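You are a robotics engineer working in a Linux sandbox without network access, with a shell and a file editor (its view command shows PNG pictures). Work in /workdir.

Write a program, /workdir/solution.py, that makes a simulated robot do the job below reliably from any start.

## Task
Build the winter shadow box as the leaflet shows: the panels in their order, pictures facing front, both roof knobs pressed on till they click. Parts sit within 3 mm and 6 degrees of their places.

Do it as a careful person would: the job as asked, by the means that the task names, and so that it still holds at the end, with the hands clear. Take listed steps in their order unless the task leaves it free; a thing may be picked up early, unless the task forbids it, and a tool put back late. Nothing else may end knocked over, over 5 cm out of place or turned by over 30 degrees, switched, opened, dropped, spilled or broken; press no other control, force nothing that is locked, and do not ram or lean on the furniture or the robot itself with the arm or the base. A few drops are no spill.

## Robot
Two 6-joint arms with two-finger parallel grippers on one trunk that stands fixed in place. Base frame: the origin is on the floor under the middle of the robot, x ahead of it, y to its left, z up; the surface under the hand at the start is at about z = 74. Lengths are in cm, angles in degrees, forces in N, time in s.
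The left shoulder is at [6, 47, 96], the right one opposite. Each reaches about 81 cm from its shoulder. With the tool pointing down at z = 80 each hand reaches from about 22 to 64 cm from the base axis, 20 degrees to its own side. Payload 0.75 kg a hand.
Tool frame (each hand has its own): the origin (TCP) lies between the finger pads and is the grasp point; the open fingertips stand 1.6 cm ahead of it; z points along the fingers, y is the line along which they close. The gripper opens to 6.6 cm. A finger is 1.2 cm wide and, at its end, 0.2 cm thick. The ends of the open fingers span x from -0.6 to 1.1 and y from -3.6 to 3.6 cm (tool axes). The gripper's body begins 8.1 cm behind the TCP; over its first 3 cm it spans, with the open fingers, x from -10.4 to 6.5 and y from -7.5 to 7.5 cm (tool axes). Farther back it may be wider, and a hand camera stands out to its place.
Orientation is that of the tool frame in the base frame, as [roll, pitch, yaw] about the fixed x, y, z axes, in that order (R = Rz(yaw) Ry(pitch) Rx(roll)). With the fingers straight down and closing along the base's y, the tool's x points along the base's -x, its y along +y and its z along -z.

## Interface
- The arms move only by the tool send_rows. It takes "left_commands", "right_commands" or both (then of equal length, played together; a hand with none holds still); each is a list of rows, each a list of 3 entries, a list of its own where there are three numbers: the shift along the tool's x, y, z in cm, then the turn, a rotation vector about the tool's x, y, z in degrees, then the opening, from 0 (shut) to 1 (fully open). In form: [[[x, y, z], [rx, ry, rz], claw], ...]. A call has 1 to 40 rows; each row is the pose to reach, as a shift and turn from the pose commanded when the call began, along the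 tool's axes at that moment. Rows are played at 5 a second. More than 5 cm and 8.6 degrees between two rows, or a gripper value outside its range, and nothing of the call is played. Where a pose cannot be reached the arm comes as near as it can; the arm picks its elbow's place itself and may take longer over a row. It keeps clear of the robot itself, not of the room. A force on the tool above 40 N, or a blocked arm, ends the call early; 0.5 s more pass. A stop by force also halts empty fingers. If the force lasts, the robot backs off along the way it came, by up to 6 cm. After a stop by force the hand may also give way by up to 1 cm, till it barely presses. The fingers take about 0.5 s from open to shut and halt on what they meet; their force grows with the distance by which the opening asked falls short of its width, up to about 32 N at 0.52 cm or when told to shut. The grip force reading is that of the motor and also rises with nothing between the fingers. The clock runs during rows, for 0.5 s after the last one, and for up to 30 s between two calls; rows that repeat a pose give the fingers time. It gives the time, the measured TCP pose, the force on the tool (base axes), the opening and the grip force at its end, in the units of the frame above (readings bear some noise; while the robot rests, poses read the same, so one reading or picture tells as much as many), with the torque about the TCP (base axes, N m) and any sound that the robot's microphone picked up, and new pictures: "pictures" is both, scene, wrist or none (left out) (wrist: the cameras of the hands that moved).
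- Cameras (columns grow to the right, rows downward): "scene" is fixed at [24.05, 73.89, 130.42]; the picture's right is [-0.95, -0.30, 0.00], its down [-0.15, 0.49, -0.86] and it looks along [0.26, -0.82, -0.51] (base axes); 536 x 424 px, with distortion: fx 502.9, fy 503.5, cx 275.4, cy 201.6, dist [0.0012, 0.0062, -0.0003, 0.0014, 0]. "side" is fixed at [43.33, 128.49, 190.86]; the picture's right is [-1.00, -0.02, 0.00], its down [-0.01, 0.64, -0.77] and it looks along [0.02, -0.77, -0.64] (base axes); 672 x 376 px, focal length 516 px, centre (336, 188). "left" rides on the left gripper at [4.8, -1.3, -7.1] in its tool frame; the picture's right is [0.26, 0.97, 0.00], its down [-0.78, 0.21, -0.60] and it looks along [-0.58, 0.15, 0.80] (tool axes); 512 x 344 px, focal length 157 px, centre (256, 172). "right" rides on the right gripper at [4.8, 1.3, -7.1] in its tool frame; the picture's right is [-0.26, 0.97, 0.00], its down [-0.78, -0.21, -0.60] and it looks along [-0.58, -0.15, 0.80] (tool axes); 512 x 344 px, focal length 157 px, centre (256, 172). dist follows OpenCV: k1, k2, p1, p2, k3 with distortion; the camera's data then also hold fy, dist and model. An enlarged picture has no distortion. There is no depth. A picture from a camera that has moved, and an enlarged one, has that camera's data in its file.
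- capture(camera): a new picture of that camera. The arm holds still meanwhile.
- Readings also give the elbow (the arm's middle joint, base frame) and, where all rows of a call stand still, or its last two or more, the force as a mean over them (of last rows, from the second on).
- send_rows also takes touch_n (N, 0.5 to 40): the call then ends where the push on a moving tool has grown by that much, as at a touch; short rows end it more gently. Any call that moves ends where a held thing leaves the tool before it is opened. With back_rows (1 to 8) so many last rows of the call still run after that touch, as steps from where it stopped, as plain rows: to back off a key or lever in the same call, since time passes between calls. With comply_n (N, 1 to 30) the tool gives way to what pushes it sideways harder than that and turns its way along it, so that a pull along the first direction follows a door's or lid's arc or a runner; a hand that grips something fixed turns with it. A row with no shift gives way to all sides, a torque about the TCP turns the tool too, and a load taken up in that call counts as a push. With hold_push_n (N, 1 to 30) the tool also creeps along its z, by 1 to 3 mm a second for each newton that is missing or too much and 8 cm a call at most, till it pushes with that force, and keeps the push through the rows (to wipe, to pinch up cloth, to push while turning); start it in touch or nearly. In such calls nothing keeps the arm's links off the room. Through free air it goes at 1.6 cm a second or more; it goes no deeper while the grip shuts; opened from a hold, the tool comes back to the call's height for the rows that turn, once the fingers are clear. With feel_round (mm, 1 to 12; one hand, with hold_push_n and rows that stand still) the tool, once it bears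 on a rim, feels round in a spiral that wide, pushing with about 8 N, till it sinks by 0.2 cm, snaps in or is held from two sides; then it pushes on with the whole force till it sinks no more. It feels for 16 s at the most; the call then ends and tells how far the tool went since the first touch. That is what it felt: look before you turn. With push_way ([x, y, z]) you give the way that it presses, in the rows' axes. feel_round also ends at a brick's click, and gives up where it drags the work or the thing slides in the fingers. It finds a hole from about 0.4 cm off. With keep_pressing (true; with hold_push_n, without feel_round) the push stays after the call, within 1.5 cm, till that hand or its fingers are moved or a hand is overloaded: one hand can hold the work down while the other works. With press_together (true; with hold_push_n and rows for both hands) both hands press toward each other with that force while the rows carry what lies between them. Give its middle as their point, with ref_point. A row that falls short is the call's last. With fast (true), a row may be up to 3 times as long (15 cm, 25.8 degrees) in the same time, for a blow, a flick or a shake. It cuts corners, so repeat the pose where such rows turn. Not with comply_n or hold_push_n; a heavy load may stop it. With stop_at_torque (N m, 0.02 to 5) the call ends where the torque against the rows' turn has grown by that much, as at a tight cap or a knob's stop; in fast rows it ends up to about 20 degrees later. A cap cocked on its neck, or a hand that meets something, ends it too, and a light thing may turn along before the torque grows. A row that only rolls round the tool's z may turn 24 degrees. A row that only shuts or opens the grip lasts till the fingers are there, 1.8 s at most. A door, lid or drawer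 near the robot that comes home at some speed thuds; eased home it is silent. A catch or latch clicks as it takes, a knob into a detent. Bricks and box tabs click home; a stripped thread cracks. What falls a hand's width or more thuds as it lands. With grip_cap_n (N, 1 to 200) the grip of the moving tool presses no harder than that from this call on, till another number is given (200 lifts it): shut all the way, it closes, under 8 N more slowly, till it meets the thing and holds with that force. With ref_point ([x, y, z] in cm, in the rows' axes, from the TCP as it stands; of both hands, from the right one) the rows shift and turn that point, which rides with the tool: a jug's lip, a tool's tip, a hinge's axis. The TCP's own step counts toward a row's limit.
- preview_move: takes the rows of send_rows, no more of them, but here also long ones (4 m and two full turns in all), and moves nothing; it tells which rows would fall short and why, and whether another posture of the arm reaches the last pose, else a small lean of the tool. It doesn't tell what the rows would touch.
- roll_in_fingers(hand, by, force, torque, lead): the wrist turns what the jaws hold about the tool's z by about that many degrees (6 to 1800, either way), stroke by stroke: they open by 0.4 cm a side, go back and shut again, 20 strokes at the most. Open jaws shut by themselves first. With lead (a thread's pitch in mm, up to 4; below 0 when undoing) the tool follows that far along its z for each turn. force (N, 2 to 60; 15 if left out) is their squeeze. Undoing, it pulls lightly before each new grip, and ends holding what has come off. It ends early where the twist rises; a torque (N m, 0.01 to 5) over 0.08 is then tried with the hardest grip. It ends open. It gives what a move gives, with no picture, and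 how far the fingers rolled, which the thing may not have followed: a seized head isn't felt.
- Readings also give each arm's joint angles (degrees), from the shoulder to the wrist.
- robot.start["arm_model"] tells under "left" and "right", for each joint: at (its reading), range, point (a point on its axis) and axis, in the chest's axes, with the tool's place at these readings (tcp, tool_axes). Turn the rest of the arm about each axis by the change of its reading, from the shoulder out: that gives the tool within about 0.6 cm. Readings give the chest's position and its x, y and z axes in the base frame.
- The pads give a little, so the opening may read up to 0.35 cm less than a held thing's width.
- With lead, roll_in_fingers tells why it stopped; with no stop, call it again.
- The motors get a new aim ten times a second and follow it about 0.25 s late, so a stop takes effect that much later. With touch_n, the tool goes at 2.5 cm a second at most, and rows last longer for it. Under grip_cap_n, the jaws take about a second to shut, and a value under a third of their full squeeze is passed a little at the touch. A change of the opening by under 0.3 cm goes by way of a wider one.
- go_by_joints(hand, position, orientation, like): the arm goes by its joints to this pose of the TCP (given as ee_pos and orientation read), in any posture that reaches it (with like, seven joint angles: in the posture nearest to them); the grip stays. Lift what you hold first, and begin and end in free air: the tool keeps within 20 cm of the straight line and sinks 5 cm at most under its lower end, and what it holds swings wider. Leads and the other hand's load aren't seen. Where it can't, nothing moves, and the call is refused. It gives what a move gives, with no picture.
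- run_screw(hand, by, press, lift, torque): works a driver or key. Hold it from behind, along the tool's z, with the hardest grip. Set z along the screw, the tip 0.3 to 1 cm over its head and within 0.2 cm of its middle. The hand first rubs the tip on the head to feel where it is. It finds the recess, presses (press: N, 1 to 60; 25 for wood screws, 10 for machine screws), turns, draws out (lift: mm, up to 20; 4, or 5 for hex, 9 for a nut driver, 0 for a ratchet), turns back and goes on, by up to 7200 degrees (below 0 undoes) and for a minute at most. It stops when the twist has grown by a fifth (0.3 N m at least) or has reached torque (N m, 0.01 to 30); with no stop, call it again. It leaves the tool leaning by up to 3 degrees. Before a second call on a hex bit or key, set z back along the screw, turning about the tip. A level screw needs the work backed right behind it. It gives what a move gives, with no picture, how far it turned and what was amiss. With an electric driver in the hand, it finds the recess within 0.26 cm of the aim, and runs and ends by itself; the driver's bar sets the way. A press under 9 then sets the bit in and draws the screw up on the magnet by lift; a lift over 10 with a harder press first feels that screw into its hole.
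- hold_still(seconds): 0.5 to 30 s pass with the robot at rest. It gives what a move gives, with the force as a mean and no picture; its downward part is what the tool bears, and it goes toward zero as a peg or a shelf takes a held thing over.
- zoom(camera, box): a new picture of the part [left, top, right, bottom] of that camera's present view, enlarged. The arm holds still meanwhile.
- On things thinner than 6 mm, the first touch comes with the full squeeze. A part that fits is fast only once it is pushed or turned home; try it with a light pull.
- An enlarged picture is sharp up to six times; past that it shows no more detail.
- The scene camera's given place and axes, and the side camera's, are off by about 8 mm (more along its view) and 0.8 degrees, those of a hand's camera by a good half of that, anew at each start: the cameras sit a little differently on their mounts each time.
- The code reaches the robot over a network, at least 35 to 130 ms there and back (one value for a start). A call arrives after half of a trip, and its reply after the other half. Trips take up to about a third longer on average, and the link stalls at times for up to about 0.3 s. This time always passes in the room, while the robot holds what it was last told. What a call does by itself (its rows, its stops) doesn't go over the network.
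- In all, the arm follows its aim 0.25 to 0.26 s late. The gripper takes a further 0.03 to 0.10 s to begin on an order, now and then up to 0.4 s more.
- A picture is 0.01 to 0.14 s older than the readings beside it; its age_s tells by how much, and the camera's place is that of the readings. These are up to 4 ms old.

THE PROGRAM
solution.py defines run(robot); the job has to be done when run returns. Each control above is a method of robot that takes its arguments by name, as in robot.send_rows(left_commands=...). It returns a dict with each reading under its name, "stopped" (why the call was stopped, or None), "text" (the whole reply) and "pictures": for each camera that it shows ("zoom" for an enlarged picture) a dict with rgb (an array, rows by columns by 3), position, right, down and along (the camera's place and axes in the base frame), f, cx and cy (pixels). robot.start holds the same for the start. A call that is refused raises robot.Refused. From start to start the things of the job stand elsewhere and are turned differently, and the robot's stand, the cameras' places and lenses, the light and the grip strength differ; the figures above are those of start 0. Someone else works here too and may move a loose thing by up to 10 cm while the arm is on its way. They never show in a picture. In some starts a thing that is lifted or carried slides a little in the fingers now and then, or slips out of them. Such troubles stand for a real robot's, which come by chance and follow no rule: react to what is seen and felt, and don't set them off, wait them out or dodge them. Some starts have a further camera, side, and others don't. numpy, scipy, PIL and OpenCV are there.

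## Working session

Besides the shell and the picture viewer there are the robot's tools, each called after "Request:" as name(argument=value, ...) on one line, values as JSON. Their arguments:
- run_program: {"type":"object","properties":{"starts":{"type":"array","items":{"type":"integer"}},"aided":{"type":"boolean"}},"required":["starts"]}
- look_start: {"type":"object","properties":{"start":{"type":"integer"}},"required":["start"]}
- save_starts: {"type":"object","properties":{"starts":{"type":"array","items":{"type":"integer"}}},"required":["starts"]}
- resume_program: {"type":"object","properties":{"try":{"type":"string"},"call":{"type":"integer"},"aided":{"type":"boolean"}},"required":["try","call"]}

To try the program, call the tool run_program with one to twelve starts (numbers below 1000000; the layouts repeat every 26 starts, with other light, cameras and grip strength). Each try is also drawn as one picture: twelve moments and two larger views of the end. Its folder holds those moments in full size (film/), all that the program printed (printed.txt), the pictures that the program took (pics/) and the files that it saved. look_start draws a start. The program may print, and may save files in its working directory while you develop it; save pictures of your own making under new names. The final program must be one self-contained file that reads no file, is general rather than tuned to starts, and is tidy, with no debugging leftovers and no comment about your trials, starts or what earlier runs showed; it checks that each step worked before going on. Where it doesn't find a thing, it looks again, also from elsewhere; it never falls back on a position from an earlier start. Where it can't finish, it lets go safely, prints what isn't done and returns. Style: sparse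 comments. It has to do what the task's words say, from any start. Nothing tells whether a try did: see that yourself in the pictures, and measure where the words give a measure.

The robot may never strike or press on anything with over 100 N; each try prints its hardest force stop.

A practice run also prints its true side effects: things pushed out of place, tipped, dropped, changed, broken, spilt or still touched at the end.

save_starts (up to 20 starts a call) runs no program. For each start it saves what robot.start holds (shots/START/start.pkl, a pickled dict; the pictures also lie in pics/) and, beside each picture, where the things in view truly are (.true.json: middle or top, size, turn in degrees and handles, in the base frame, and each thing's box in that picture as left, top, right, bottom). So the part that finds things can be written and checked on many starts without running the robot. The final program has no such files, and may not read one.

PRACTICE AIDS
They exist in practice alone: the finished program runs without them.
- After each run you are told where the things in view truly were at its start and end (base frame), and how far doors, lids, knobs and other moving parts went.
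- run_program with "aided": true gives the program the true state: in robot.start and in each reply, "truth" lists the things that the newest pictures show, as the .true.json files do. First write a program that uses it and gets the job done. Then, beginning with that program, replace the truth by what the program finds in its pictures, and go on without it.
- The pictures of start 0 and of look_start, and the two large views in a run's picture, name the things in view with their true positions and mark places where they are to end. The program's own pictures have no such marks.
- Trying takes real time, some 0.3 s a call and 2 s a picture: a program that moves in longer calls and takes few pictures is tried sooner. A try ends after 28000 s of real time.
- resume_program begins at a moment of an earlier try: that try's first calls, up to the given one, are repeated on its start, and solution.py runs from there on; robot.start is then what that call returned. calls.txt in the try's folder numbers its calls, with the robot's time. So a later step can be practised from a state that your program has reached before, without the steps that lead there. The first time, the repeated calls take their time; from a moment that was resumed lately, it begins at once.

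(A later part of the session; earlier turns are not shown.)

```bash
cd /workdir && cat src/c_see.py
```

```text
# ---------------------------------------------------------------- pictures

def hidden(pts, solids):
    """Which points lie behind one of the solids; both are given in the camera's frame."""
    if not len(solids) or not len(pts):
        return np.zeros(len(pts), bool)
    flat = solids.reshape(-1, 4).astype(np.float32)
    rate = (flat[:, :3] @ pts.T.astype(np.float32)).reshape(-1, 6, len(pts))
    rate[rate == 0] = 1e-9
    t = -flat[:, 3].reshape(-1, 6, 1) / rate
    enter = np.where(rate < 0, t, -np.inf).max(1)
    leave = np.where(rate > 0, t, np.inf).min(1)
    return ((enter < leave) & (enter < 0.998) & (leave > 0)).any(0)


def planes_in(T, solids, grow=0.0):
    n = solids[..., :3] @ T[:3, :3].T
    return np.concatenate([n, (solids[..., 3] - n @ T[:3, 3] - grow)[..., None]], -1)


def outline(shape, T, view, spacing, margin):
    """Points on the edges that face the camera; T is the shape's pose in the camera's frame."""
    e = shape.edges
    to_eye = inv(T)[:3, 3] - (e[:, 0:3] + e[:, 3:6]) / 2
    d1, d2 = (to_eye * e[:, 6:9]).sum(1), (to_eye * e[:, 9:12]).sum(1)
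    rim = (d1 > 0) != (d2 > 0)
    keep = np.flatnonzero(np.where(e[:, 16] == OUTLINE, rim, (d1 > 0) | (d2 > 0)))
    a, b = apply(T, e[keep, 0:3]), apply(T, e[keep, 3:6])
    pieces = np.ceil(np.linalg.norm(b - a, axis=1) / 1.5).astype(int)
    i = np.repeat(np.arange(len(a)), pieces)
    d = (b - a)[i] / pieces[i, None]
    a = a[i] + d * (np.arange(len(i)) - (np.cumsum(pieces) - pieces)[i])[:, None]
    ok = (a[:, 2] > 2) & (a[:, 2] + d[:, 2] > 2)
    a, d, k = a[ok], d[ok], keep[i][ok]
    ua, ub = view.project(a), view.project(a + d)
    ok = view.inside((ua + ub) / 2, margin + 60)
    a, d, k, run = a[ok], d[ok], k[ok], (ub - ua)[ok]
    length = np.linalg.norm(run, axis=1) + 1e-9
    ends = np.cumsum(length * np.where(e[k, 16] == LINE, 0.3, 1))
    s = np.arange(spacing / 2, ends[-1] if len(ends) else 0, spacing)
    i = np.searchsorted(ends, s)
    pts = a[i] + d[i] * (1 - (ends[i] - s) / np.diff(ends, prepend=0)[i])[:, None]
    uv, k = view.project(pts), k[i]
    normal = run[i][:, ::-1] * (1, -1) / length[i, None]
    outward = view.project(pts + 0.01 * e[k, 12:15] @ T[:3, :3].T) - uv
    normal *= np.where((outward * normal).sum(1) < 0, -1, 1)[:, None]
    kind = np.where(rim[k] & (e[k, 16] == STEP), OUTLINE, e[k, 16]).astype(int)
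    found = {"pts": pts, "uv": uv, "normal": normal, "paint": e[k, 15].astype(int), "kind": kind, "edge": k}
    return chosen(found, view.inside(uv, margin))


def chosen(samples, ok):
    return {k: v[ok] for k, v in samples.items()}


def thinned(samples, most):
    count = len(samples["uv"])
    return chosen(samples, np.unique(np.linspace(0, count - 1, min(most, count)).round().astype(int)))


class View:
    """One picture, with the camera node that took it."""

    def __init__(self, pic, camera):
        self.camera, self.rgb, self.f = camera, pic["rgb"], pic["f"]
        self.c = np.array([pic["cx"], pic["cy"]]) - 0.5
        if pic.get("dist") is not None:
            K = np.array([[self.f, 0, self.c[0]], [0, self.f, self.c[1]], [0, 0, 1]])
            lens = K.copy()
            lens[1, 1] = pic.get("fy", self.f)
            self.rgb = cv2.undistort(self.rgb, lens, np.array(pic["dist"], float), None, K)
        self.img = self.rgb.astype(np.float32)
        self.size = np.array(self.rgb.shape[1::-1])
        self.levels = {}

    def still(self):
        """Keep the picture for later, when its camera has moved on."""
        T, self.camera = self.camera.world(), Node(self.camera.name, np.zeros(0, int))
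        self.camera.T, self.camera.basis = T, np.zeros((6, 0))
        return self

    def project(self, pts):
        return self.f * pts[..., :2] / pts[..., 2:] + self.c

    def rays(self, uv):
        uv = (np.asarray(uv, float) - self.c) / self.f
        return np.concatenate([uv, np.ones(uv.shape[:-1] + (1,))], -1)

    def inside(self, uv, margin=0):
        return ((uv > -margin) & (uv < self.size - 1 + margin)).all(-1)

    def read(self, uv):
        uv = uv.astype(np.float32)
        return cv2.remap(self.img, uv[..., 0], uv[..., 1], cv2.INTER_LINEAR, borderMode=cv2.BORDER_REPLICATE)

    def peaks(self, S, reach):
        """Offsets and strengths of the picture's edges along each sample's normal, and the contrast to be had there."""
        s = np.arange(-reach - 4, reach + 5)
        line = S["uv"][:, None] + S["normal"][:, None] * s[None, :, None]
        along = (S["normal"][:, ::-1] * (1, -1))[:, None]
        C = sum(self.read(line + a * along) for a in (-1.5, 0, 1.5)) / 3
        D, grey = ndimage.gaussian_filter1d(C, 0.8, axis=1, order=1), C.mean(2)
        level = ndimage.uniform_filter1d(grey, 5, axis=1)
        ridge = np.maximum(3 * (ndimage.gaussian_filter1d(grey, 0.9, axis=1) - ndimage.gaussian_filter1d(grey, 2, axis=1)), 0)
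        kind = S["kind"][:, None]
        g = np.select([kind == GAP, kind == LINE], [np.maximum(-D.mean(2), 0), ridge / 3], np.linalg.norm(D, axis=2) / 1.73)
        a, b, c = g[:, 3:-5], g[:, 4:-4], g[:, 5:-3]
        top = (b >= a) & (b > c)
        offset = s[4:-4] + np.where(top, (a - c) / (2 * (a - 2 * b + c) - 1e-9), 0)
        q = (b / (level[:, 4:-4] + 15)) ** 2
        strength = top * q / (q + np.where(kind == GAP, 0.04, 0.018) ** 2)
        paint = S["paint"][:, None]
        inner, outer = likeness(C[:, 2:-6], paint), likeness(C[:, 6:-2], paint)
        darker = np.clip(8 * (grey[:, 6:-2] - grey[:, 2:-6]) / (level[:, 4:-4] + 15), -1, 1)
        alike = outer * np.where(PALE[paint], 1 - np.maximum(-darker, 0), 1)
        contrast = np.where((kind == OUTLINE) & ~TAWNY[paint], 1 - 0.6 * alike, 1)
        return offset, strength * inner * contrast, contrast[:, reach]

    def maps(self, level):
        """Edge strength by direction, and likeness to each paint, in a picture shrunk by 2**level."""
        if level not in self.levels:
            k = 2 ** level
            small = cv2.resize(self.img, None, fx=1 / k, fy=1 / k, interpolation=cv2.INTER_AREA)
            soft = cv2.GaussianBlur(small, (0, 0), 0.6)
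            gx, gy = (cv2.Sobel(soft, cv2.CV_32F, *d, ksize=3) / 8 for d in ((1, 0), (0, 1)))
            light = cv2.blur(soft.mean(2), (3, 3)) + 15
            xx, xy, yy = ((a * b).mean(2) / light ** 2 for a, b in ((gx, gx), (gx, gy), (gy, gy)))
            power, angle = (xx + yy) / (xx + yy + 0.045 ** 2), 0.5 * np.arctan2(2 * xy, xx - yy)
            edges = []
            for a in np.arange(8) * math.pi / 8:
                e = cv2.GaussianBlur(power * np.cos(angle - a) ** 8, (0, 0), 0.9)
                edges.append(e - 0.8 * cv2.GaussianBlur(e, (0, 0), 5))
            paints = [cv2.GaussianBlur(cv2.dilate(likeness(small, p).astype(np.float32), np.ones((3, 3))), (0, 0), 0.7)
                      for p in range(len(PAINTS))]
            self.levels[level] = [np.pad(np.array(m, np.float32), ((0, 0), (1, 1), (1, 1))) for m in (edges, paints)]
        return self.levels[level]

    def rough_score(self, uv, normal, paint, level):
        """How well sample places (guesses x samples x 2) lie on edges of their paint."""
        edges, paints = self.maps(level)
        h, w = edges.shape[1:]
        at = (uv + 0.5) / 2 ** level + 1
        cell = np.clip(at[..., 1], 0, h - 1).astype(np.int32) * w + np.clip(at[..., 0], 0, w - 1).astype(np.int32)
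        way = np.round(np.arctan2(normal[..., 1], normal[..., 0]) * 8 / math.pi).astype(np.int32) % 8
        return edges.ravel()[way * (h * w) + cell] * paints.ravel()[paint * (h * w) + cell]


# ---------------------------------------------------------------- where things are

def adjoint(T):
    R, t = T[:3, :3], T[:3, 3]
    return np.block([[R, np.cross(t, R.T).T], [np.zeros((3, 3)), R]])


def spread(cm, deg):
    return np.r_[np.broadcast_to(cm, 3), np.radians(np.broadcast_to(deg, 3))]


class Node:
    """A pose relative to a parent; its uncertainty is a block of the belief's covariance."""

    def __init__(self, name, cols, shape=None):
        self.name, self.cols, self.shape = name, cols, shape
        self.T, self.parent, self.known = np.eye(4), None, False
        self.basis, self.buried, self.fallen, self.need = np.eye(6), 0.0, False, 0.4

    def local(self, delta=None):
        return self.T if delta is None else self.T @ step(self.basis @ delta[self.cols])

    def world(self, delta=None):
        return self.parent.world(delta) @ self.local(delta) if self.parent else self.local(delta)

    def chain(self):
        return [self] + (self.parent.chain() if self.parent else [])

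    def commit(self, delta):
        self.T = self.local(delta)


class Belief:
    """Poses of hands, cameras and things with one joint covariance, kept up from pictures."""

    def __init__(self):
        self.nodes, self.P = [], np.zeros((0, 0))
        self.rng = np.random.default_rng(0)

    def room_for(self, n):
        self.P = np.pad(self.P, (0, n))
        return np.arange(len(self.P) - n, len(self.P))

    def add(self, name, shape=None):
        self.nodes.append(Node(name, self.room_for(6), shape))
        return self.nodes[-1]

    def put(self, node, T, sigma, parent=None):
        """Set a node anew; T is relative to the parent."""
        node.T, node.parent, node.known = T, parent, True
        self.P[node.cols], self.P[:, node.cols] = 0, 0
        self.loosen(node, sigma)

    def loosen(self, node, sigma):
        """Add doubt to a node's pose, in its own axes."""
        self.P[node.cols, node.cols] += np.square(sigma)

    def shake(self, nodes, sigma, about):
        """Add doubt that is common to some nodes, in the axes of a pose."""
        G = np.vstack([adjoint(inv(n.world()) @ about) * sigma for n in nodes])
        cols = np.concatenate([n.cols for n in nodes])
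        self.P[np.ix_(cols, cols)] += G @ G.T

    def motion(self, node, other, delta=None, frame=None):
        """How the state moves node relative to other, as a twist in the given frame (other's own)."""
        if frame is None:
            frame = other.world(delta)
        B, back = np.zeros((6, len(self.P))), inv(frame)
        for sign, end in ((1, node), (-1, other)):
            for n in end.chain() if end else []:
                B[:, n.cols] += sign * adjoint(back @ n.world(delta)) @ n.basis
        return B

    def accept(self, fit):
        root = fit["root"]
        self.P = self.P - root @ (np.eye(root.shape[1]) - np.linalg.inv(fit["H"])) @ root.T
        for n in self.nodes:
            n.commit(root @ fit["z"])

    def blocks(self, view, delta=None, margin=0):
        """The solids of each thing that may show in a picture, in the camera's frame."""
        back, blocks = inv(view.camera.world(delta)), {}
        for n in (n for n in self.nodes if n.shape and n.known):
            T = back @ n.world(delta)
            c = apply(T, n.shape.corners)
            uv = view.project(np.concatenate([c[..., :2], np.maximum(c[..., 2:], 0.01)], -1))
            seen = (c[..., 2].max(1) > 1) & (uv.max(1) > -margin - 5).all(1) & (uv.min(1) < view.size + margin + 5).all(1)
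            planes = planes_in(T, n.shape.solids[seen])
            blocks[n] = planes[planes[..., 3].max(1, initial=0) > 1.2]
        return blocks

    def samples(self, view, things, delta, spacing=5, margin=-5, lines=True):
        back, blocks, parts = inv(view.camera.world(delta)), self.blocks(view, delta, margin), []
        for i, n in enumerate(things):
            S = outline(n.shape, back @ n.world(delta), view, spacing, margin)
            if not lines:
                S = chosen(S, S["kind"] != LINE)
            if n.buried:
                S = chosen(S, apply(inv(back @ n.world(delta)), S["pts"])[:, 2] > n.buried)
            solids = [p - (0, 0, 0, -0.04 if m is n else m.shape.blur) for m, p in blocks.items() if m is not n or not n.shape.convex]
            S["thing"] = np.full(len(S["uv"]), i)
            parts.append(chosen(S, ~hidden(S["pts"], np.concatenate(solids))))
        return {k: np.concatenate([p[k] for p in parts]) for k in parts[0]}

    def flow(self, view, things, delta, S, root):
        """Each sample's motion in the picture (samples x 2 x state), for the whitened state."""
        P = S["pts"]
        J = np.zeros((len(P), 2, root.shape[1]))
        g = np.concatenate([np.broadcast_to(np.eye(2), (len(P), 2, 2)), -P[:, :2, None] / P[:, 2:, None]], 2) * (view.f / P[:, 2:, None])
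        g = np.concatenate([g, np.cross(P[:, None], g)], 2)
        for i, n in enumerate(things):
            J[S["thing"] == i] = g[S["thing"] == i] @ (self.motion(n, view.camera, delta) @ root)
        return J

    def guesses(self, view, things, root):
        """A few states under which the things lie roughly on the picture's edges."""
        zero = np.zeros(root.shape[1])
        S = self.samples(view, things, None, 3, 30, lines=False)
        if len(S["uv"]) < 10:
            return [zero]
        S = thinned(S, 350)
        J = self.flow(view, things, None, S, root).reshape(-1, len(zero))
        _, size, axes = np.linalg.svd(J / math.sqrt(len(S["uv"])), full_matrices=False)
        if size[0] < 1.5:
            return [zero]
        k = min(9, max(1, (size > 0.5).sum()))
        size, axes = size[:k], axes[:k]
        J, uv = (J @ axes.T).T.astype(np.float32), S["uv"].astype(np.float32)
        top = int(np.clip(math.ceil(math.log2(size[0] / 9)), 0, 3))
        z = self.rng.normal(size=(4000 if size[0] > 5 else 1000, k)) * 1.25
        z[0] = 0
        for level in [top] + list(range(top, -1, -1)) + [0]:
            z = z.astype(np.float32)
            score = view.rough_score(uv + (z @ J).reshape(len(z), -1, 2), S["normal"], S["paint"], level)
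            score = score.mean(1) - 0.0008 * (z * z).sum(1)
            order, best = np.argsort(-score)[:400], []
            while len(order) and len(best) < 16:
                best.append(z[order[0]])
                order = order[np.linalg.norm((z[order] - best[-1]) * size, axis=1) > 2 * 2 ** level + 1]
            best = np.array(best)
            jitter = self.rng.normal(size=(len(best), 120, k)) * np.minimum(1.3 * 2 ** level / size, 0.8)
            jitter *= np.linspace(0, 1.3, 120)[:, None]
            z = (best[:, None] + jitter).reshape(-1, k)
        return [zero] + list(best[:5] @ axes)

    def refine(self, view, things, root, z, rounds):
        for sigma, lines in rounds:
            S = self.samples(view, things, root @ z, lines=lines)
            if len(S["uv"]) < 8:
                return None
            J = np.einsum("na,nak->nk", S["normal"], self.flow(view, things, root @ z, S, root))
            offset, strength, contrast = view.peaks(S, int(2 * sigma + 2.5))
            noise = 0.5 ** 2 + (0.02 * view.f / S["pts"][:, 2]) ** 2
            start, rows = z, np.arange(len(J))
            for _ in range(3):
                miss = offset - (J @ (z - start))[:, None]
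                fit = strength * np.exp(-0.5 * (miss / sigma) ** 2)
                pick = fit.argmax(1)
                fit, miss = fit[rows, pick], miss[rows, pick]
                total = np.bincount(S["thing"], fit, len(things))
                w = fit / noise * np.minimum(0.4, 80 / (total + 1))[S["thing"]]
                H = np.eye(len(z)) + J.T @ (J * w[:, None])
                z = z + np.linalg.solve(H, J.T @ (w * miss) - z)
        solid = S["kind"] != LINE
        count, found, best = (np.bincount(S["thing"], w * solid, len(things)) for w in (1.0, fit, 0.25 + 0.75 * contrast))
        return {"z": z, "H": H, "root": root, "count": count, "share": found / np.maximum(best, 1), "S": S, "fit": fit,
                "merit": (fit - 0.3)[solid].sum() + (fit - 0.15)[~solid].sum() - z @ z}

    def fit(self, view, things):
        """The state that best lays the things' edges on those of a picture."""
        value, vector = np.linalg.eigh(self.P)
        root = vector[:, value > 1e-11] * np.sqrt(value[value > 1e-11])
        moving = np.concatenate([self.motion(n, view.camera) @ root for n in things])
        _, size, axes = np.linalg.svd(moving, full_matrices=False)
        root = root @ axes[size > 1e-7].T
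        rounds = ((3.5, False), (2, False), (1.5, True), (1.2, True))
        fits = [f for f in (self.refine(view, things, root, z, rounds) for z in self.guesses(view, things, root)) if f]
        best = max(fits, key=lambda f: f["merit"], default=None)
        return best and self.refine(view, things, root, best["z"], ((1.5, True), (1.2, True)))

    def match(self, view, things):
        """Take in what a picture shows of the things; tells which were seen and which are not where believed."""
        missed = []
        while things:
            best = self.fit(view, things)
            if not best:
                break
            shown = best["count"] >= 10
            wrong = shown & (best["share"] < [n.need for n in things])
            if wrong.any():
                worst = np.where(wrong, best["share"], 1).argmin()
                missed.append(things[worst])
                things = things[:worst] + things[worst + 1:]
                continue
            self.accept(best)
            return {n: share for n, share, ok in zip(things, best["share"], shown) if ok}, missed
        return {}, missed
```

```bash
cd /workdir && cat src/d_arm.py src/e_bench.py
```

```text
# ---------------------------------------------------------------- the arms

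UPPER, FORE, HAND = 30.58, 30.0, 19.97
LIMITS = np.radians([[-170, -150, 14, -120, 8, -172], [170, -9.2, 158, 120, 124, 172]])
GIVE = 1 / np.repeat([10500, 2500], 3)  # of each joint, in radians per N cm
FLANGE = np.array([-Z, Y, X]).T


def turned(i, a):
    c, s = math.cos(a), math.sin(a)
    return np.array(([[1, 0, 0], [0, c, -s], [0, s, c]], [[c, 0, s], [0, 1, 0], [-s, 0, c]], [[c, -s, 0], [s, c, 0], [0, 0, 1]])[i])


def links(shoulder, q):
    """The tool's pose, and a point on each joint's axis and that axis."""
    R, p, points, axes = np.eye(3), shoulder, [], []
    for i, a, length in zip((2, 1, 1, 0, 1, 0), q, (0, UPPER, FORE, 0, HAND, 0)):
        points.append(p)
        axes.append(R[:, i])
        R = R @ turned(i, a)
        p = p + length * R[:, 0]
    return pose(p, R @ FLANGE), np.array(points), np.array(axes)


def joints_for(shoulder, T, near):
    """The joint angles for a tool pose, nearest to the given ones; None if out of reach."""
    w = T[:3, 3] - HAND * T[:3, 2] - shoulder
    d = np.linalg.norm(w)
    if not 10 < d < UPPER + FORE:
        return None
    bend = math.acos((d * d - UPPER ** 2 - FORE ** 2) / (2 * UPPER * FORE))
    lift = math.asin(w[2] / d) + math.asin(FORE * math.sin(bend) / d)
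    az = math.atan2(w[1], w[0])
    M = (turned(2, az) @ turned(1, bend - lift)).T @ T[:3, :3] @ FLANGE.T
    pitch, options = math.acos(np.clip(M[0, 0], -1, 1)), []
    for s in (1, -1):
        q = np.array([az, -lift, bend, math.atan2(s * M[1, 0], -s * M[2, 0]), s * pitch, math.atan2(s * M[0, 1], s * M[0, 2])])
        options.append(near + (q - near + math.pi) % (2 * math.pi) - math.pi)
    return min(options, key=lambda q: np.abs(q - near).sum())


def jacobian(shoulder, q):
    """The tool's twist, in its own axes, for a turn of each joint."""
    T, points, axes = links(shoulder, q)
    return np.vstack([(np.cross(axes, T[:3, 3] - points) @ T[:3, :3]).T, (axes @ T[:3, :3]).T])


def lag(q, way):
    """How far each joint rests behind its command when driven one way (1) or the other (-1); the arm's weight adds to it."""
    out = (math.cos(q[1]) + math.cos(q[1] + q[2])) / 2 - 0.8
    return np.radians([0, -0.75 - 2.5 * out, out, 0, -0.1 - 0.7 * out, 0] + way * (0.14, 1.15 + 1.1 * out, 0.38, 0.16, 0.2, 0.17))


def tool_reading(reply, name):
    return pose(reply[name + "_ee_pos"], Rotation.from_euler("xyz", reply[name + "_orientation"], degrees=True).as_matrix())


def camera_pose(pic):
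    u, _, v = np.linalg.svd(np.c_[pic["right"], pic["down"], pic["along"]])
    return pose(pic["position"], u @ v)


class Trouble(Exception):
    """A step did not work."""


class Arm(Node):
    """An arm. As a node it is the true tool pose: the joints' readings with unknown offsets, and some slack."""

    SLACK = spread(0.12, 0.2)

    def __init__(self, robot, name, belief):
        super().__init__(name, belief.room_for(12))
        belief.nodes.append(self)
        start, self.side = robot.start, SIDE[name]
        self.robot, self.belief, self.known, self.held, self.both = robot, belief, True, None, [self]
        self.shoulder = start["chest position"] + np.array(start["arm_model"][name]["point"][1])
        self.offset, self.slack, self.q = np.zeros(6), np.zeros(6), None
        self.mount, self.mount_readings = np.eye(4), 0
        belief.loosen(self, np.r_[np.radians([1, 1.3, 1.3, 1.8, 1.5, 1.5]), self.SLACK])
        self.read(start)
        self.aim, self.grip = tool_reading(start, name), 1.0
        self.trim, self.way, self.lead = np.zeros((3, 6))
        self.goal, self.heard, self.need = self.q, "", 0.7
        self.lens = start["pictures"][name]
        self.camera = belief.add(name + " camera")
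        belief.put(self.camera, self.mount, spread((0.3, 0.3, 0.8), 0.45), self)

    def refresh(self):
        self.T = links(self.shoulder, self.q + self.offset)[0] @ step(self.slack)
        self.basis = np.hstack([jacobian(self.shoulder, self.q + self.offset), np.eye(6)])

    def commit(self, delta):
        T = self.local(delta)
        self.offset = self.offset + delta[self.cols[:6]]
        self.slack = twist(inv(links(self.shoulder, self.q + self.offset)[0]) @ T)
        self.refresh()

    def read(self, reply):
        a, s = reply[self.name + "_joint angles"], self.side
        self.reply, self.gap = reply, reply[self.name + "_finger_gap"]
        self.force = np.array(reply.get(self.name + "_mean force", reply[self.name + "_force"]))
        self.shape = gripper_shape(round(max(self.gap, 0), 2), s)
        T = tool_reading(reply, self.name)
        self.follow(T, np.radians([-s * a[0], a[1] - 78.7, a[3] - 11.3, -s * a[4], a[5], -s * a[6]]))
        if self.name in (reply.get("pictures") or {}):
            self.mount_readings += 1
            self.mount = between(self.mount, inv(T) @ camera_pose(reply["pictures"][self.name]), 1 / self.mount_readings)

    def follow(self, T, q):
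        """Take in a reading of the tool's pose, with joint angles near it."""
        miss, weight = twist(inv(links(self.shoulder, q)[0]) @ T), 1 / spread(0.005, 0.03)
        J = jacobian(self.shoulder, q) * weight[:, None]
        q = q + np.linalg.solve(J.T @ J + np.eye(6) / math.radians(0.1) ** 2, J.T @ (miss * weight))
        moved = 0 if self.q is None else np.abs(q - self.q).sum()
        if moved > 0.002:
            keep, cols = math.exp(-moved), self.cols[6:]
            self.slack = self.slack * keep
            self.belief.P[cols] *= keep
            self.belief.P[:, cols] *= keep
            self.belief.P[cols, cols] += (1 - keep ** 2) * self.SLACK ** 2 + spread(0.008, 0.03) ** 2
        self.q = q
        self.refresh()

    def pose_at(self, q):
        return links(self.shoulder, q + self.offset)[0] @ step(self.slack)

    def joints(self, T, near=None, spare=0.0):
        """The readings at which the tool truly has this pose, or None; spare keeps that many degrees off the limits."""
        near = np.array([-0.7 * self.side, -1, 1, 0, 1, 0]) if near is None else near
        q = joints_for(self.shoulder, T @ inv(step(self.slack)), near + self.offset)
        if q is None:
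            return None
        q, spare = q - self.offset, math.radians(spare)
        return q if (q > LIMITS[0] + spare).all() and (q < LIMITS[1] - spare).all() else None

    def play(self, path, hold=1, learn=True, ease=99, onward=False, **options):
        """Drive the joints through a list of readings, making up for their lag; tells why it stopped early."""
        aims, q = [self.aim], self.goal if onward else self.q
        for goal in path:
            self.way = np.clip(self.way + (goal - q) / 0.0012, -1, 1)
            self.goal = q = goal
            lead, before = self.trim + lag(q, self.way), self.lead
            aim, last, self.lead = links(self.shoulder, q + lead)[0], aims[-1], lead
            n = int(max(*np.divide(apart(last, aim), (4.6, 8)), np.degrees(np.abs(lead - before)).max() / ease)) + 1
            aims += [between(last, aim, (i + 1) / n) for i in range(n)]
        aims = aims[1:] + aims[-1:] * hold
        while aims:
            part, aims = aims[:40], aims[40:]
            rows = [twist(inv(self.aim) @ T) for T in part]
            rows = [[v[:3].tolist(), np.degrees(v[3:]).tolist(), float(self.grip)] for v in rows]
            reply = self.robot.send_rows(**{self.name + "_commands": rows}, **options)
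            for arm in self.both:
                arm.read(reply)
            self.heard += " %s" % reply.get("heard", "")
            if reply["stopped"]:
                self.aim, self.goal = tool_reading(reply, self.name), self.q
                return reply["stopped"]
            self.aim = part[-1]
        if learn and len(path):
            self.trim = self.trim - np.clip(self.q - q, -0.03, 0.03) * (0.5, 0.65, 0.45, 0.5, 0.35, 0.4)
        return None

    def line(self, goals, pace, q):
        """Readings along straight lines from q through tool poses."""
        path, T = [], self.pose_at(q)
        for goal in goals:
            n = int(max(np.divide(apart(T, goal), (pace, 2.5 * pace)))) + 1
            for i in range(n):
                q = self.joints(between(T, goal, (i + 1) / n), q)
                if q is None:
                    raise Trouble("the %s arm cannot reach" % self.name)
                path.append(q)
            T = goal
        return path

    def glide(self, *goals, pace=1.5, **options):
        return self.play(self.line(goals, pace, self.q), **options)

    def sneak(self, T):
        """Come to a pose from just above it, each joint slowly and from one side, so that friction leaves it as expected."""
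        high, q = (self.line([P], 99, self.q)[-1] for P in (shifted(T, Z), T))
        d = np.where(q > high, 1, -1) * np.maximum(np.abs(q - high), math.radians(0.35))
        self.glide(self.pose_at(q - d), pace=1, hold=0, learn=False)
        return self.play([q - d * s for s in np.linspace(1, 0, 7)[1:]], ease=0.3)

    def go_on(self, *goals, pace=0.25):
        """Go on from the last goal without correcting for where the arm has got to, as into a touch."""
        return self.play(self.line(goals, pace, self.goal), learn=False, onward=True)

    def bear(self, T, newtons):
        """Aim at a pose, and past it in such a way that the tool pushes straight down if it is held there."""
        q = self.line([T], 99, self.goal)[-1]
        q = q - newtons * GIVE * (T[2, :3] @ jacobian(self.shoulder, q)[:3])
        return self.play(list(np.linspace(self.goal, q, 4)[1:]), learn=False, onward=True)

    def relax(self):
        """Stop pushing."""
        self.play([self.q], learn=False)

    def swing(self, corners, pace=3.0):
        """Move by the joints through a list of readings, starting and ending gently."""
        qs = np.array([self.q] + list(corners))
        qs = np.concatenate([np.linspace(a, b, 12) for a, b in zip(qs, qs[1:])])
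        Ts = [self.pose_at(q) for q in qs]
        steps = [max(np.divide(apart(A, B), (pace, 2.2 * pace))) + 1e-6 for A, B in zip(Ts, Ts[1:])]
        along = np.cumsum([0] + steps)
        n = int(along[-1]) + 3
        speed = np.minimum(np.minimum(np.arange(n) + 1, n - np.arange(n)), 3)
        at = np.cumsum(speed) / speed.sum() * along[-1]
        return self.play(list(np.array([np.interp(at, along, j) for j in qs.T]).T))

    def clicked(self):
        """Whether the last thing heard was a catch taking."""
        return max(self.heard.rfind("snap"), self.heard.rfind("click")) > self.heard.rfind("pop")

    def feel(self):
        if self.held and self.gap < 0.06:
            raise Trouble("the %s has slipped from the fingers" % self.held.name)

    def fingers(self, gap, **options):
        self.grip = min(1.0, gap / 6.6)
        return self.play([], hold=3, **options)


# ---------------------------------------------------------------- the bench

DOWN = np.diag([-1.0, 1, -1])
TIPS = np.array([0.42, 0, 1.6])
STAND = np.array([(17, y, z) for y in np.arange(-60, 60, 1.5) for z in (78, 81, 84)])  # the front of the robot's own stand


def facing(z, x):
    """Tool axes that point along z, with the camera side towards x."""
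    z = unit(z)
    y = unit(np.cross(z, x))
    return np.c_[np.cross(y, z), y, z]


def tips_at(p, R):
    return pose(np.asarray(p, float) - R @ TIPS, R)


def corners_of(thing):
    return apply(thing.world(), thing.shape.corners.reshape(-1, 3))


class Bench:
    """The robot, what it knows of the things before it, and its ways to look and to get about."""

    def __init__(self, robot):
        self.robot, self.belief = robot, Belief()
        self.table = self.belief.add("table")
        self.belief.put(self.table, pose((0, 0, 74)), spread((0, 0, 0.3), 0))
        self.left, self.right = self.arms = [Arm(robot, name, self.belief) for name in SIDE]
        self.left.both = self.right.both = self.arms
        add = self.belief.add
        self.board, self.frame, self.roof = add("board", board_shape()), add("frame", frame_shape()), add("roof", roof_shape())
        self.panels = [add(name + " panel", panel_shape(name)) for name in PANELS]
        self.lights = [add("tea light", light_shape()) for _ in RINGS]
        self.knobs = [add("knob", knob_shape()) for _ in PEGS]
        self.things = [self.board, self.frame, self.roof] + self.panels + self.lights + self.knobs
        self.sought, self.missed, self.board_missed = list(self.things), [], False
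        self.frame.need = 0.55  # its grooves also fit fairly well when shifted by a few

    def other(self, arm):
        return self.left if arm is self.right else self.right

    def on_mat(self, pts):
        """How far points lie inside the mat's edge."""
        if not self.board.known:
            return np.ones(len(pts))
        return ((38.5, 15) - np.abs(apply(inv(self.board.world()), pts)[:, :2])).min(1)

    def ground(self, pts):
        return self.table.T[2, 3] + MAT_TOP * (self.on_mat(pts) > -0.3)

    def lay(self, thing, x, y, yaw, cm, deg):
        """Believe a thing to lie on the table, the mat or the mat's edge, within cm and deg."""
        T, size = pose((x, y, 0), rot(Z, yaw)), np.ptp(thing.shape.skin[:, 0])
        inside, middle = self.on_mat(apply(T, thing.shape.skin)).max(), self.on_mat(T[None, :3, 3])[0]
        askew = inside > -cm and middle < cm + 0.3
        T[2, 3] = MAT_TOP * (0.6 if askew else middle > 0)
        tilt = min(5, 25 / size) if askew else 0.05
        self.belief.put(thing, T, spread((cm, cm, 0.25 if askew else 0.02), (tilt, tilt, deg)), self.table)
        thing.buried, thing.fallen = 0.0, False

    # ------------------------------------------------------------ room to move

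    def obstacles(self, arm=None, without=()):
        """Points on all that an arm must keep clear of."""
        skip = set(without) | {arm}
        pts = [apply(n.world(), n.shape.skin) for n in self.things if n.known and not skip & set(n.chain())]
        if arm and self.other(arm) not in skip:
            other = self.other(arm)
            joints = links(other.shoulder, other.q)[1]
            ball = 4.5 * np.vstack([np.eye(3), -np.eye(3)])
            pts += [apply(other.T, other.shape.skin[::3]), (np.linspace(joints[2], joints[3], 12)[:, None] + ball).reshape(-1, 3)]
        return np.concatenate(pts + [STAND])

    def room(self, shape, T, pts, floor=True):
        """The gap between a shape at a pose and the nearest of the points or the ground, up to 3 cm."""
        corners = apply(T, shape.corners.reshape(-1, 3))
        least = min(3.0, (corners[:, 2] - self.ground(corners)).min() + 0.2) if floor else 3.0
        near = apply(inv(T), pts[((pts > corners.min(0) - 3) & (pts < corners.max(0) + 3)).all(1)])
        return (shape.solids[..., :3] @ near.T + shape.solids[..., 3:]).max(1).min(initial=least)

    def route(self, arm, goal):
        """Readings by which an arm gets to a goal, clear of everything."""
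        pts, hand = self.obstacles(arm), gripper_shape(round(max(arm.gap, 6.6 * arm.grip), 1), arm.side)

        def room(q):
            T = arm.pose_at(q)
            load = self.room(arm.held.shape, T @ arm.held.T, pts) if arm.held else 3
            return min(self.room(hand, T, pts), load)

        ends = [(q, room(q)) for q in (arm.q, goal)]

        def clear(a, b):
            n = int(np.abs(b - a) @ (55, 55, 45, 25, 25, 14) / 1.5) + 2
            for s in self.belief.rng.permutation(np.linspace(0, 1, n)):
                q = a + s * (b - a)
                if room(q) < min([2.2] + [min(0.65 * r, r - 0.1) + 3 * np.abs(q - end).sum() for end, r in ends]):
                    return False
            return True

        if clear(arm.q, goal):
            return [goal]
        for attempt in range(150):
            vias = []
            for end in (arm.q, goal):
                lift = self.belief.rng.uniform(0, 0.3 + 0.004 * attempt)
                via = end + lift * np.array([0, -1, 0.4, 0, 0.4, 0]) + self.belief.rng.normal(size=6) * 0.003 * attempt
                vias.append(np.clip(via, *LIMITS))
            way = [arm.q] + vias + [goal]
            if all(clear(a, b) for a, b in zip(way, way[1:])):
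                return way[1:]
        raise Trouble("no free way for the %s arm" % arm.name)

    def travel(self, arm, T):
        goal = arm.joints(T)
        if goal is None:
            raise Trouble("the %s arm cannot reach" % arm.name)
        for pace in (3, 1.5):
            stopped = arm.swing(self.route(arm, goal), pace)
            arm.feel()
            if not stopped:
                return
        raise Trouble("the %s arm was stopped: %s" % (arm.name, stopped))

    def aside(self, arm):
        """Take an arm out of the other's way."""
        T = tips_at((27, 33 * arm.side, 101), facing((0.2, 0, -1), -X))
        if apart(arm.T, T)[0] > 6:
            self.travel(arm, T)

    # ------------------------------------------------------------ looking

    def view(self, arm, pts=None, margin=1.0):
        """A picture from a hand, enlarged to show the points, or else all that lies clear of the fingers."""
        lens, size = arm.lens, np.array(arm.lens["rgb"].shape[1::-1], float)
        lo, hi = size * (0.2266, 0), size * (0.7734, 0.5465)
        if pts is not None:
            P = apply(inv(arm.camera.world()), np.reshape(pts, (-1, 3)))
            depth = np.maximum(P[:, 2:], 2)
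            uv, pad = lens["f"] * P[:, :2] / depth + (lens["cx"], lens["cy"]), lens["f"] * margin / depth
            lo, hi = np.clip((uv - pad).min(0), 0, size), np.clip((uv + pad).max(0), 0, size)
        half = size / 2 * np.clip(((hi - lo) / size).max(), 1 / 6, 0.9)
        mid = np.clip((lo + hi) / 2, half, size - half)
        box = np.round(np.r_[mid - half, mid + half], 1).tolist()
        return self.taken(arm, self.robot.zoom(camera=arm.name, box=box)["pictures"]["zoom"])

    def taken(self, arm, pic):
        """The joints creep at rest, so each picture's own place counts as a reading."""
        arm.follow(camera_pose(pic) @ inv(arm.mount), arm.q)
        return View(pic, arm.camera)

    def study(self, view, things=None):
        """Fit the known things to a picture; tells those that were seen."""
        seen, self.missed = self.belief.match(view, [n for n in things or self.things if not set(n.chain()) & set(self.sought)])
        note("  look", view.camera.name, {n.name: round(float(s), 2) for n, s in seen.items()}, "MISSED %s" % [n.name for n in self.missed] if self.missed else "")
        if self.board in self.missed and self.board_missed:
            self.sought.append(self.board)
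        if self.board in (*seen, *self.missed):
            self.board_missed = self.board in self.missed
        return seen

    def slide(self, arm, much=1.0):
        """Allow that a held thing has slid in the fingers."""
        self.belief.shake([arm.held], much * spread((0.35, 0.03, 0.35), (0.4, 3, 0.4)), arm.T @ pose(TIPS))

    def jolt(self, cm):
        """Allow that the board has been dragged, with all that lies on it."""
        things = [n for n in self.things if n.parent is self.table and self.on_mat(corners_of(n)).max() > 0]
        self.belief.shake(things, spread((cm, cm, 0), (0, 0, 1.5 * cm)), self.board.world())

    def look(self, arm, pts=None, margin=1.0, things=None):
        return self.study(self.view(arm, pts, margin), things)

    def viewpoint(self, at, eye, up=Z):
        """The tool pose that has its camera at eye and sees a point clear of the fingers."""
        return pose(eye, facing(np.subtract(at, eye), up) @ rot(Y, 5)) @ pose((-4.8, 0, 7.1))

    def calibrate(self, arm):
        """Learn from the fingertips where the camera truly sits on the hand."""
        good = 0
        for attempt, gap in enumerate((6.6, 3.5, 5, 3.5, 6.6, 4)):
            if attempt % 2 == 0:
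                self.travel(arm, tips_at((30 + attempt, 36 * arm.side, 92), facing((0.1 * attempt, 0.1 * arm.side, -1), arm.side * Y)))
            for _ in range(2):
                arm.fingers(gap, pictures="wrist")
            tips = arm.shape.edges[:, :6].reshape(-1, 3)
            seen, _ = self.belief.match(self.view(arm, apply(arm.T, tips), 0.8), [arm])
            good += arm in seen
            note("  fingers", arm.name, seen.values(), arm.camera.T[:3, 3])
            if good == 2:
                return
        raise Trouble("the %s camera does not show its fingers" % arm.name)
```

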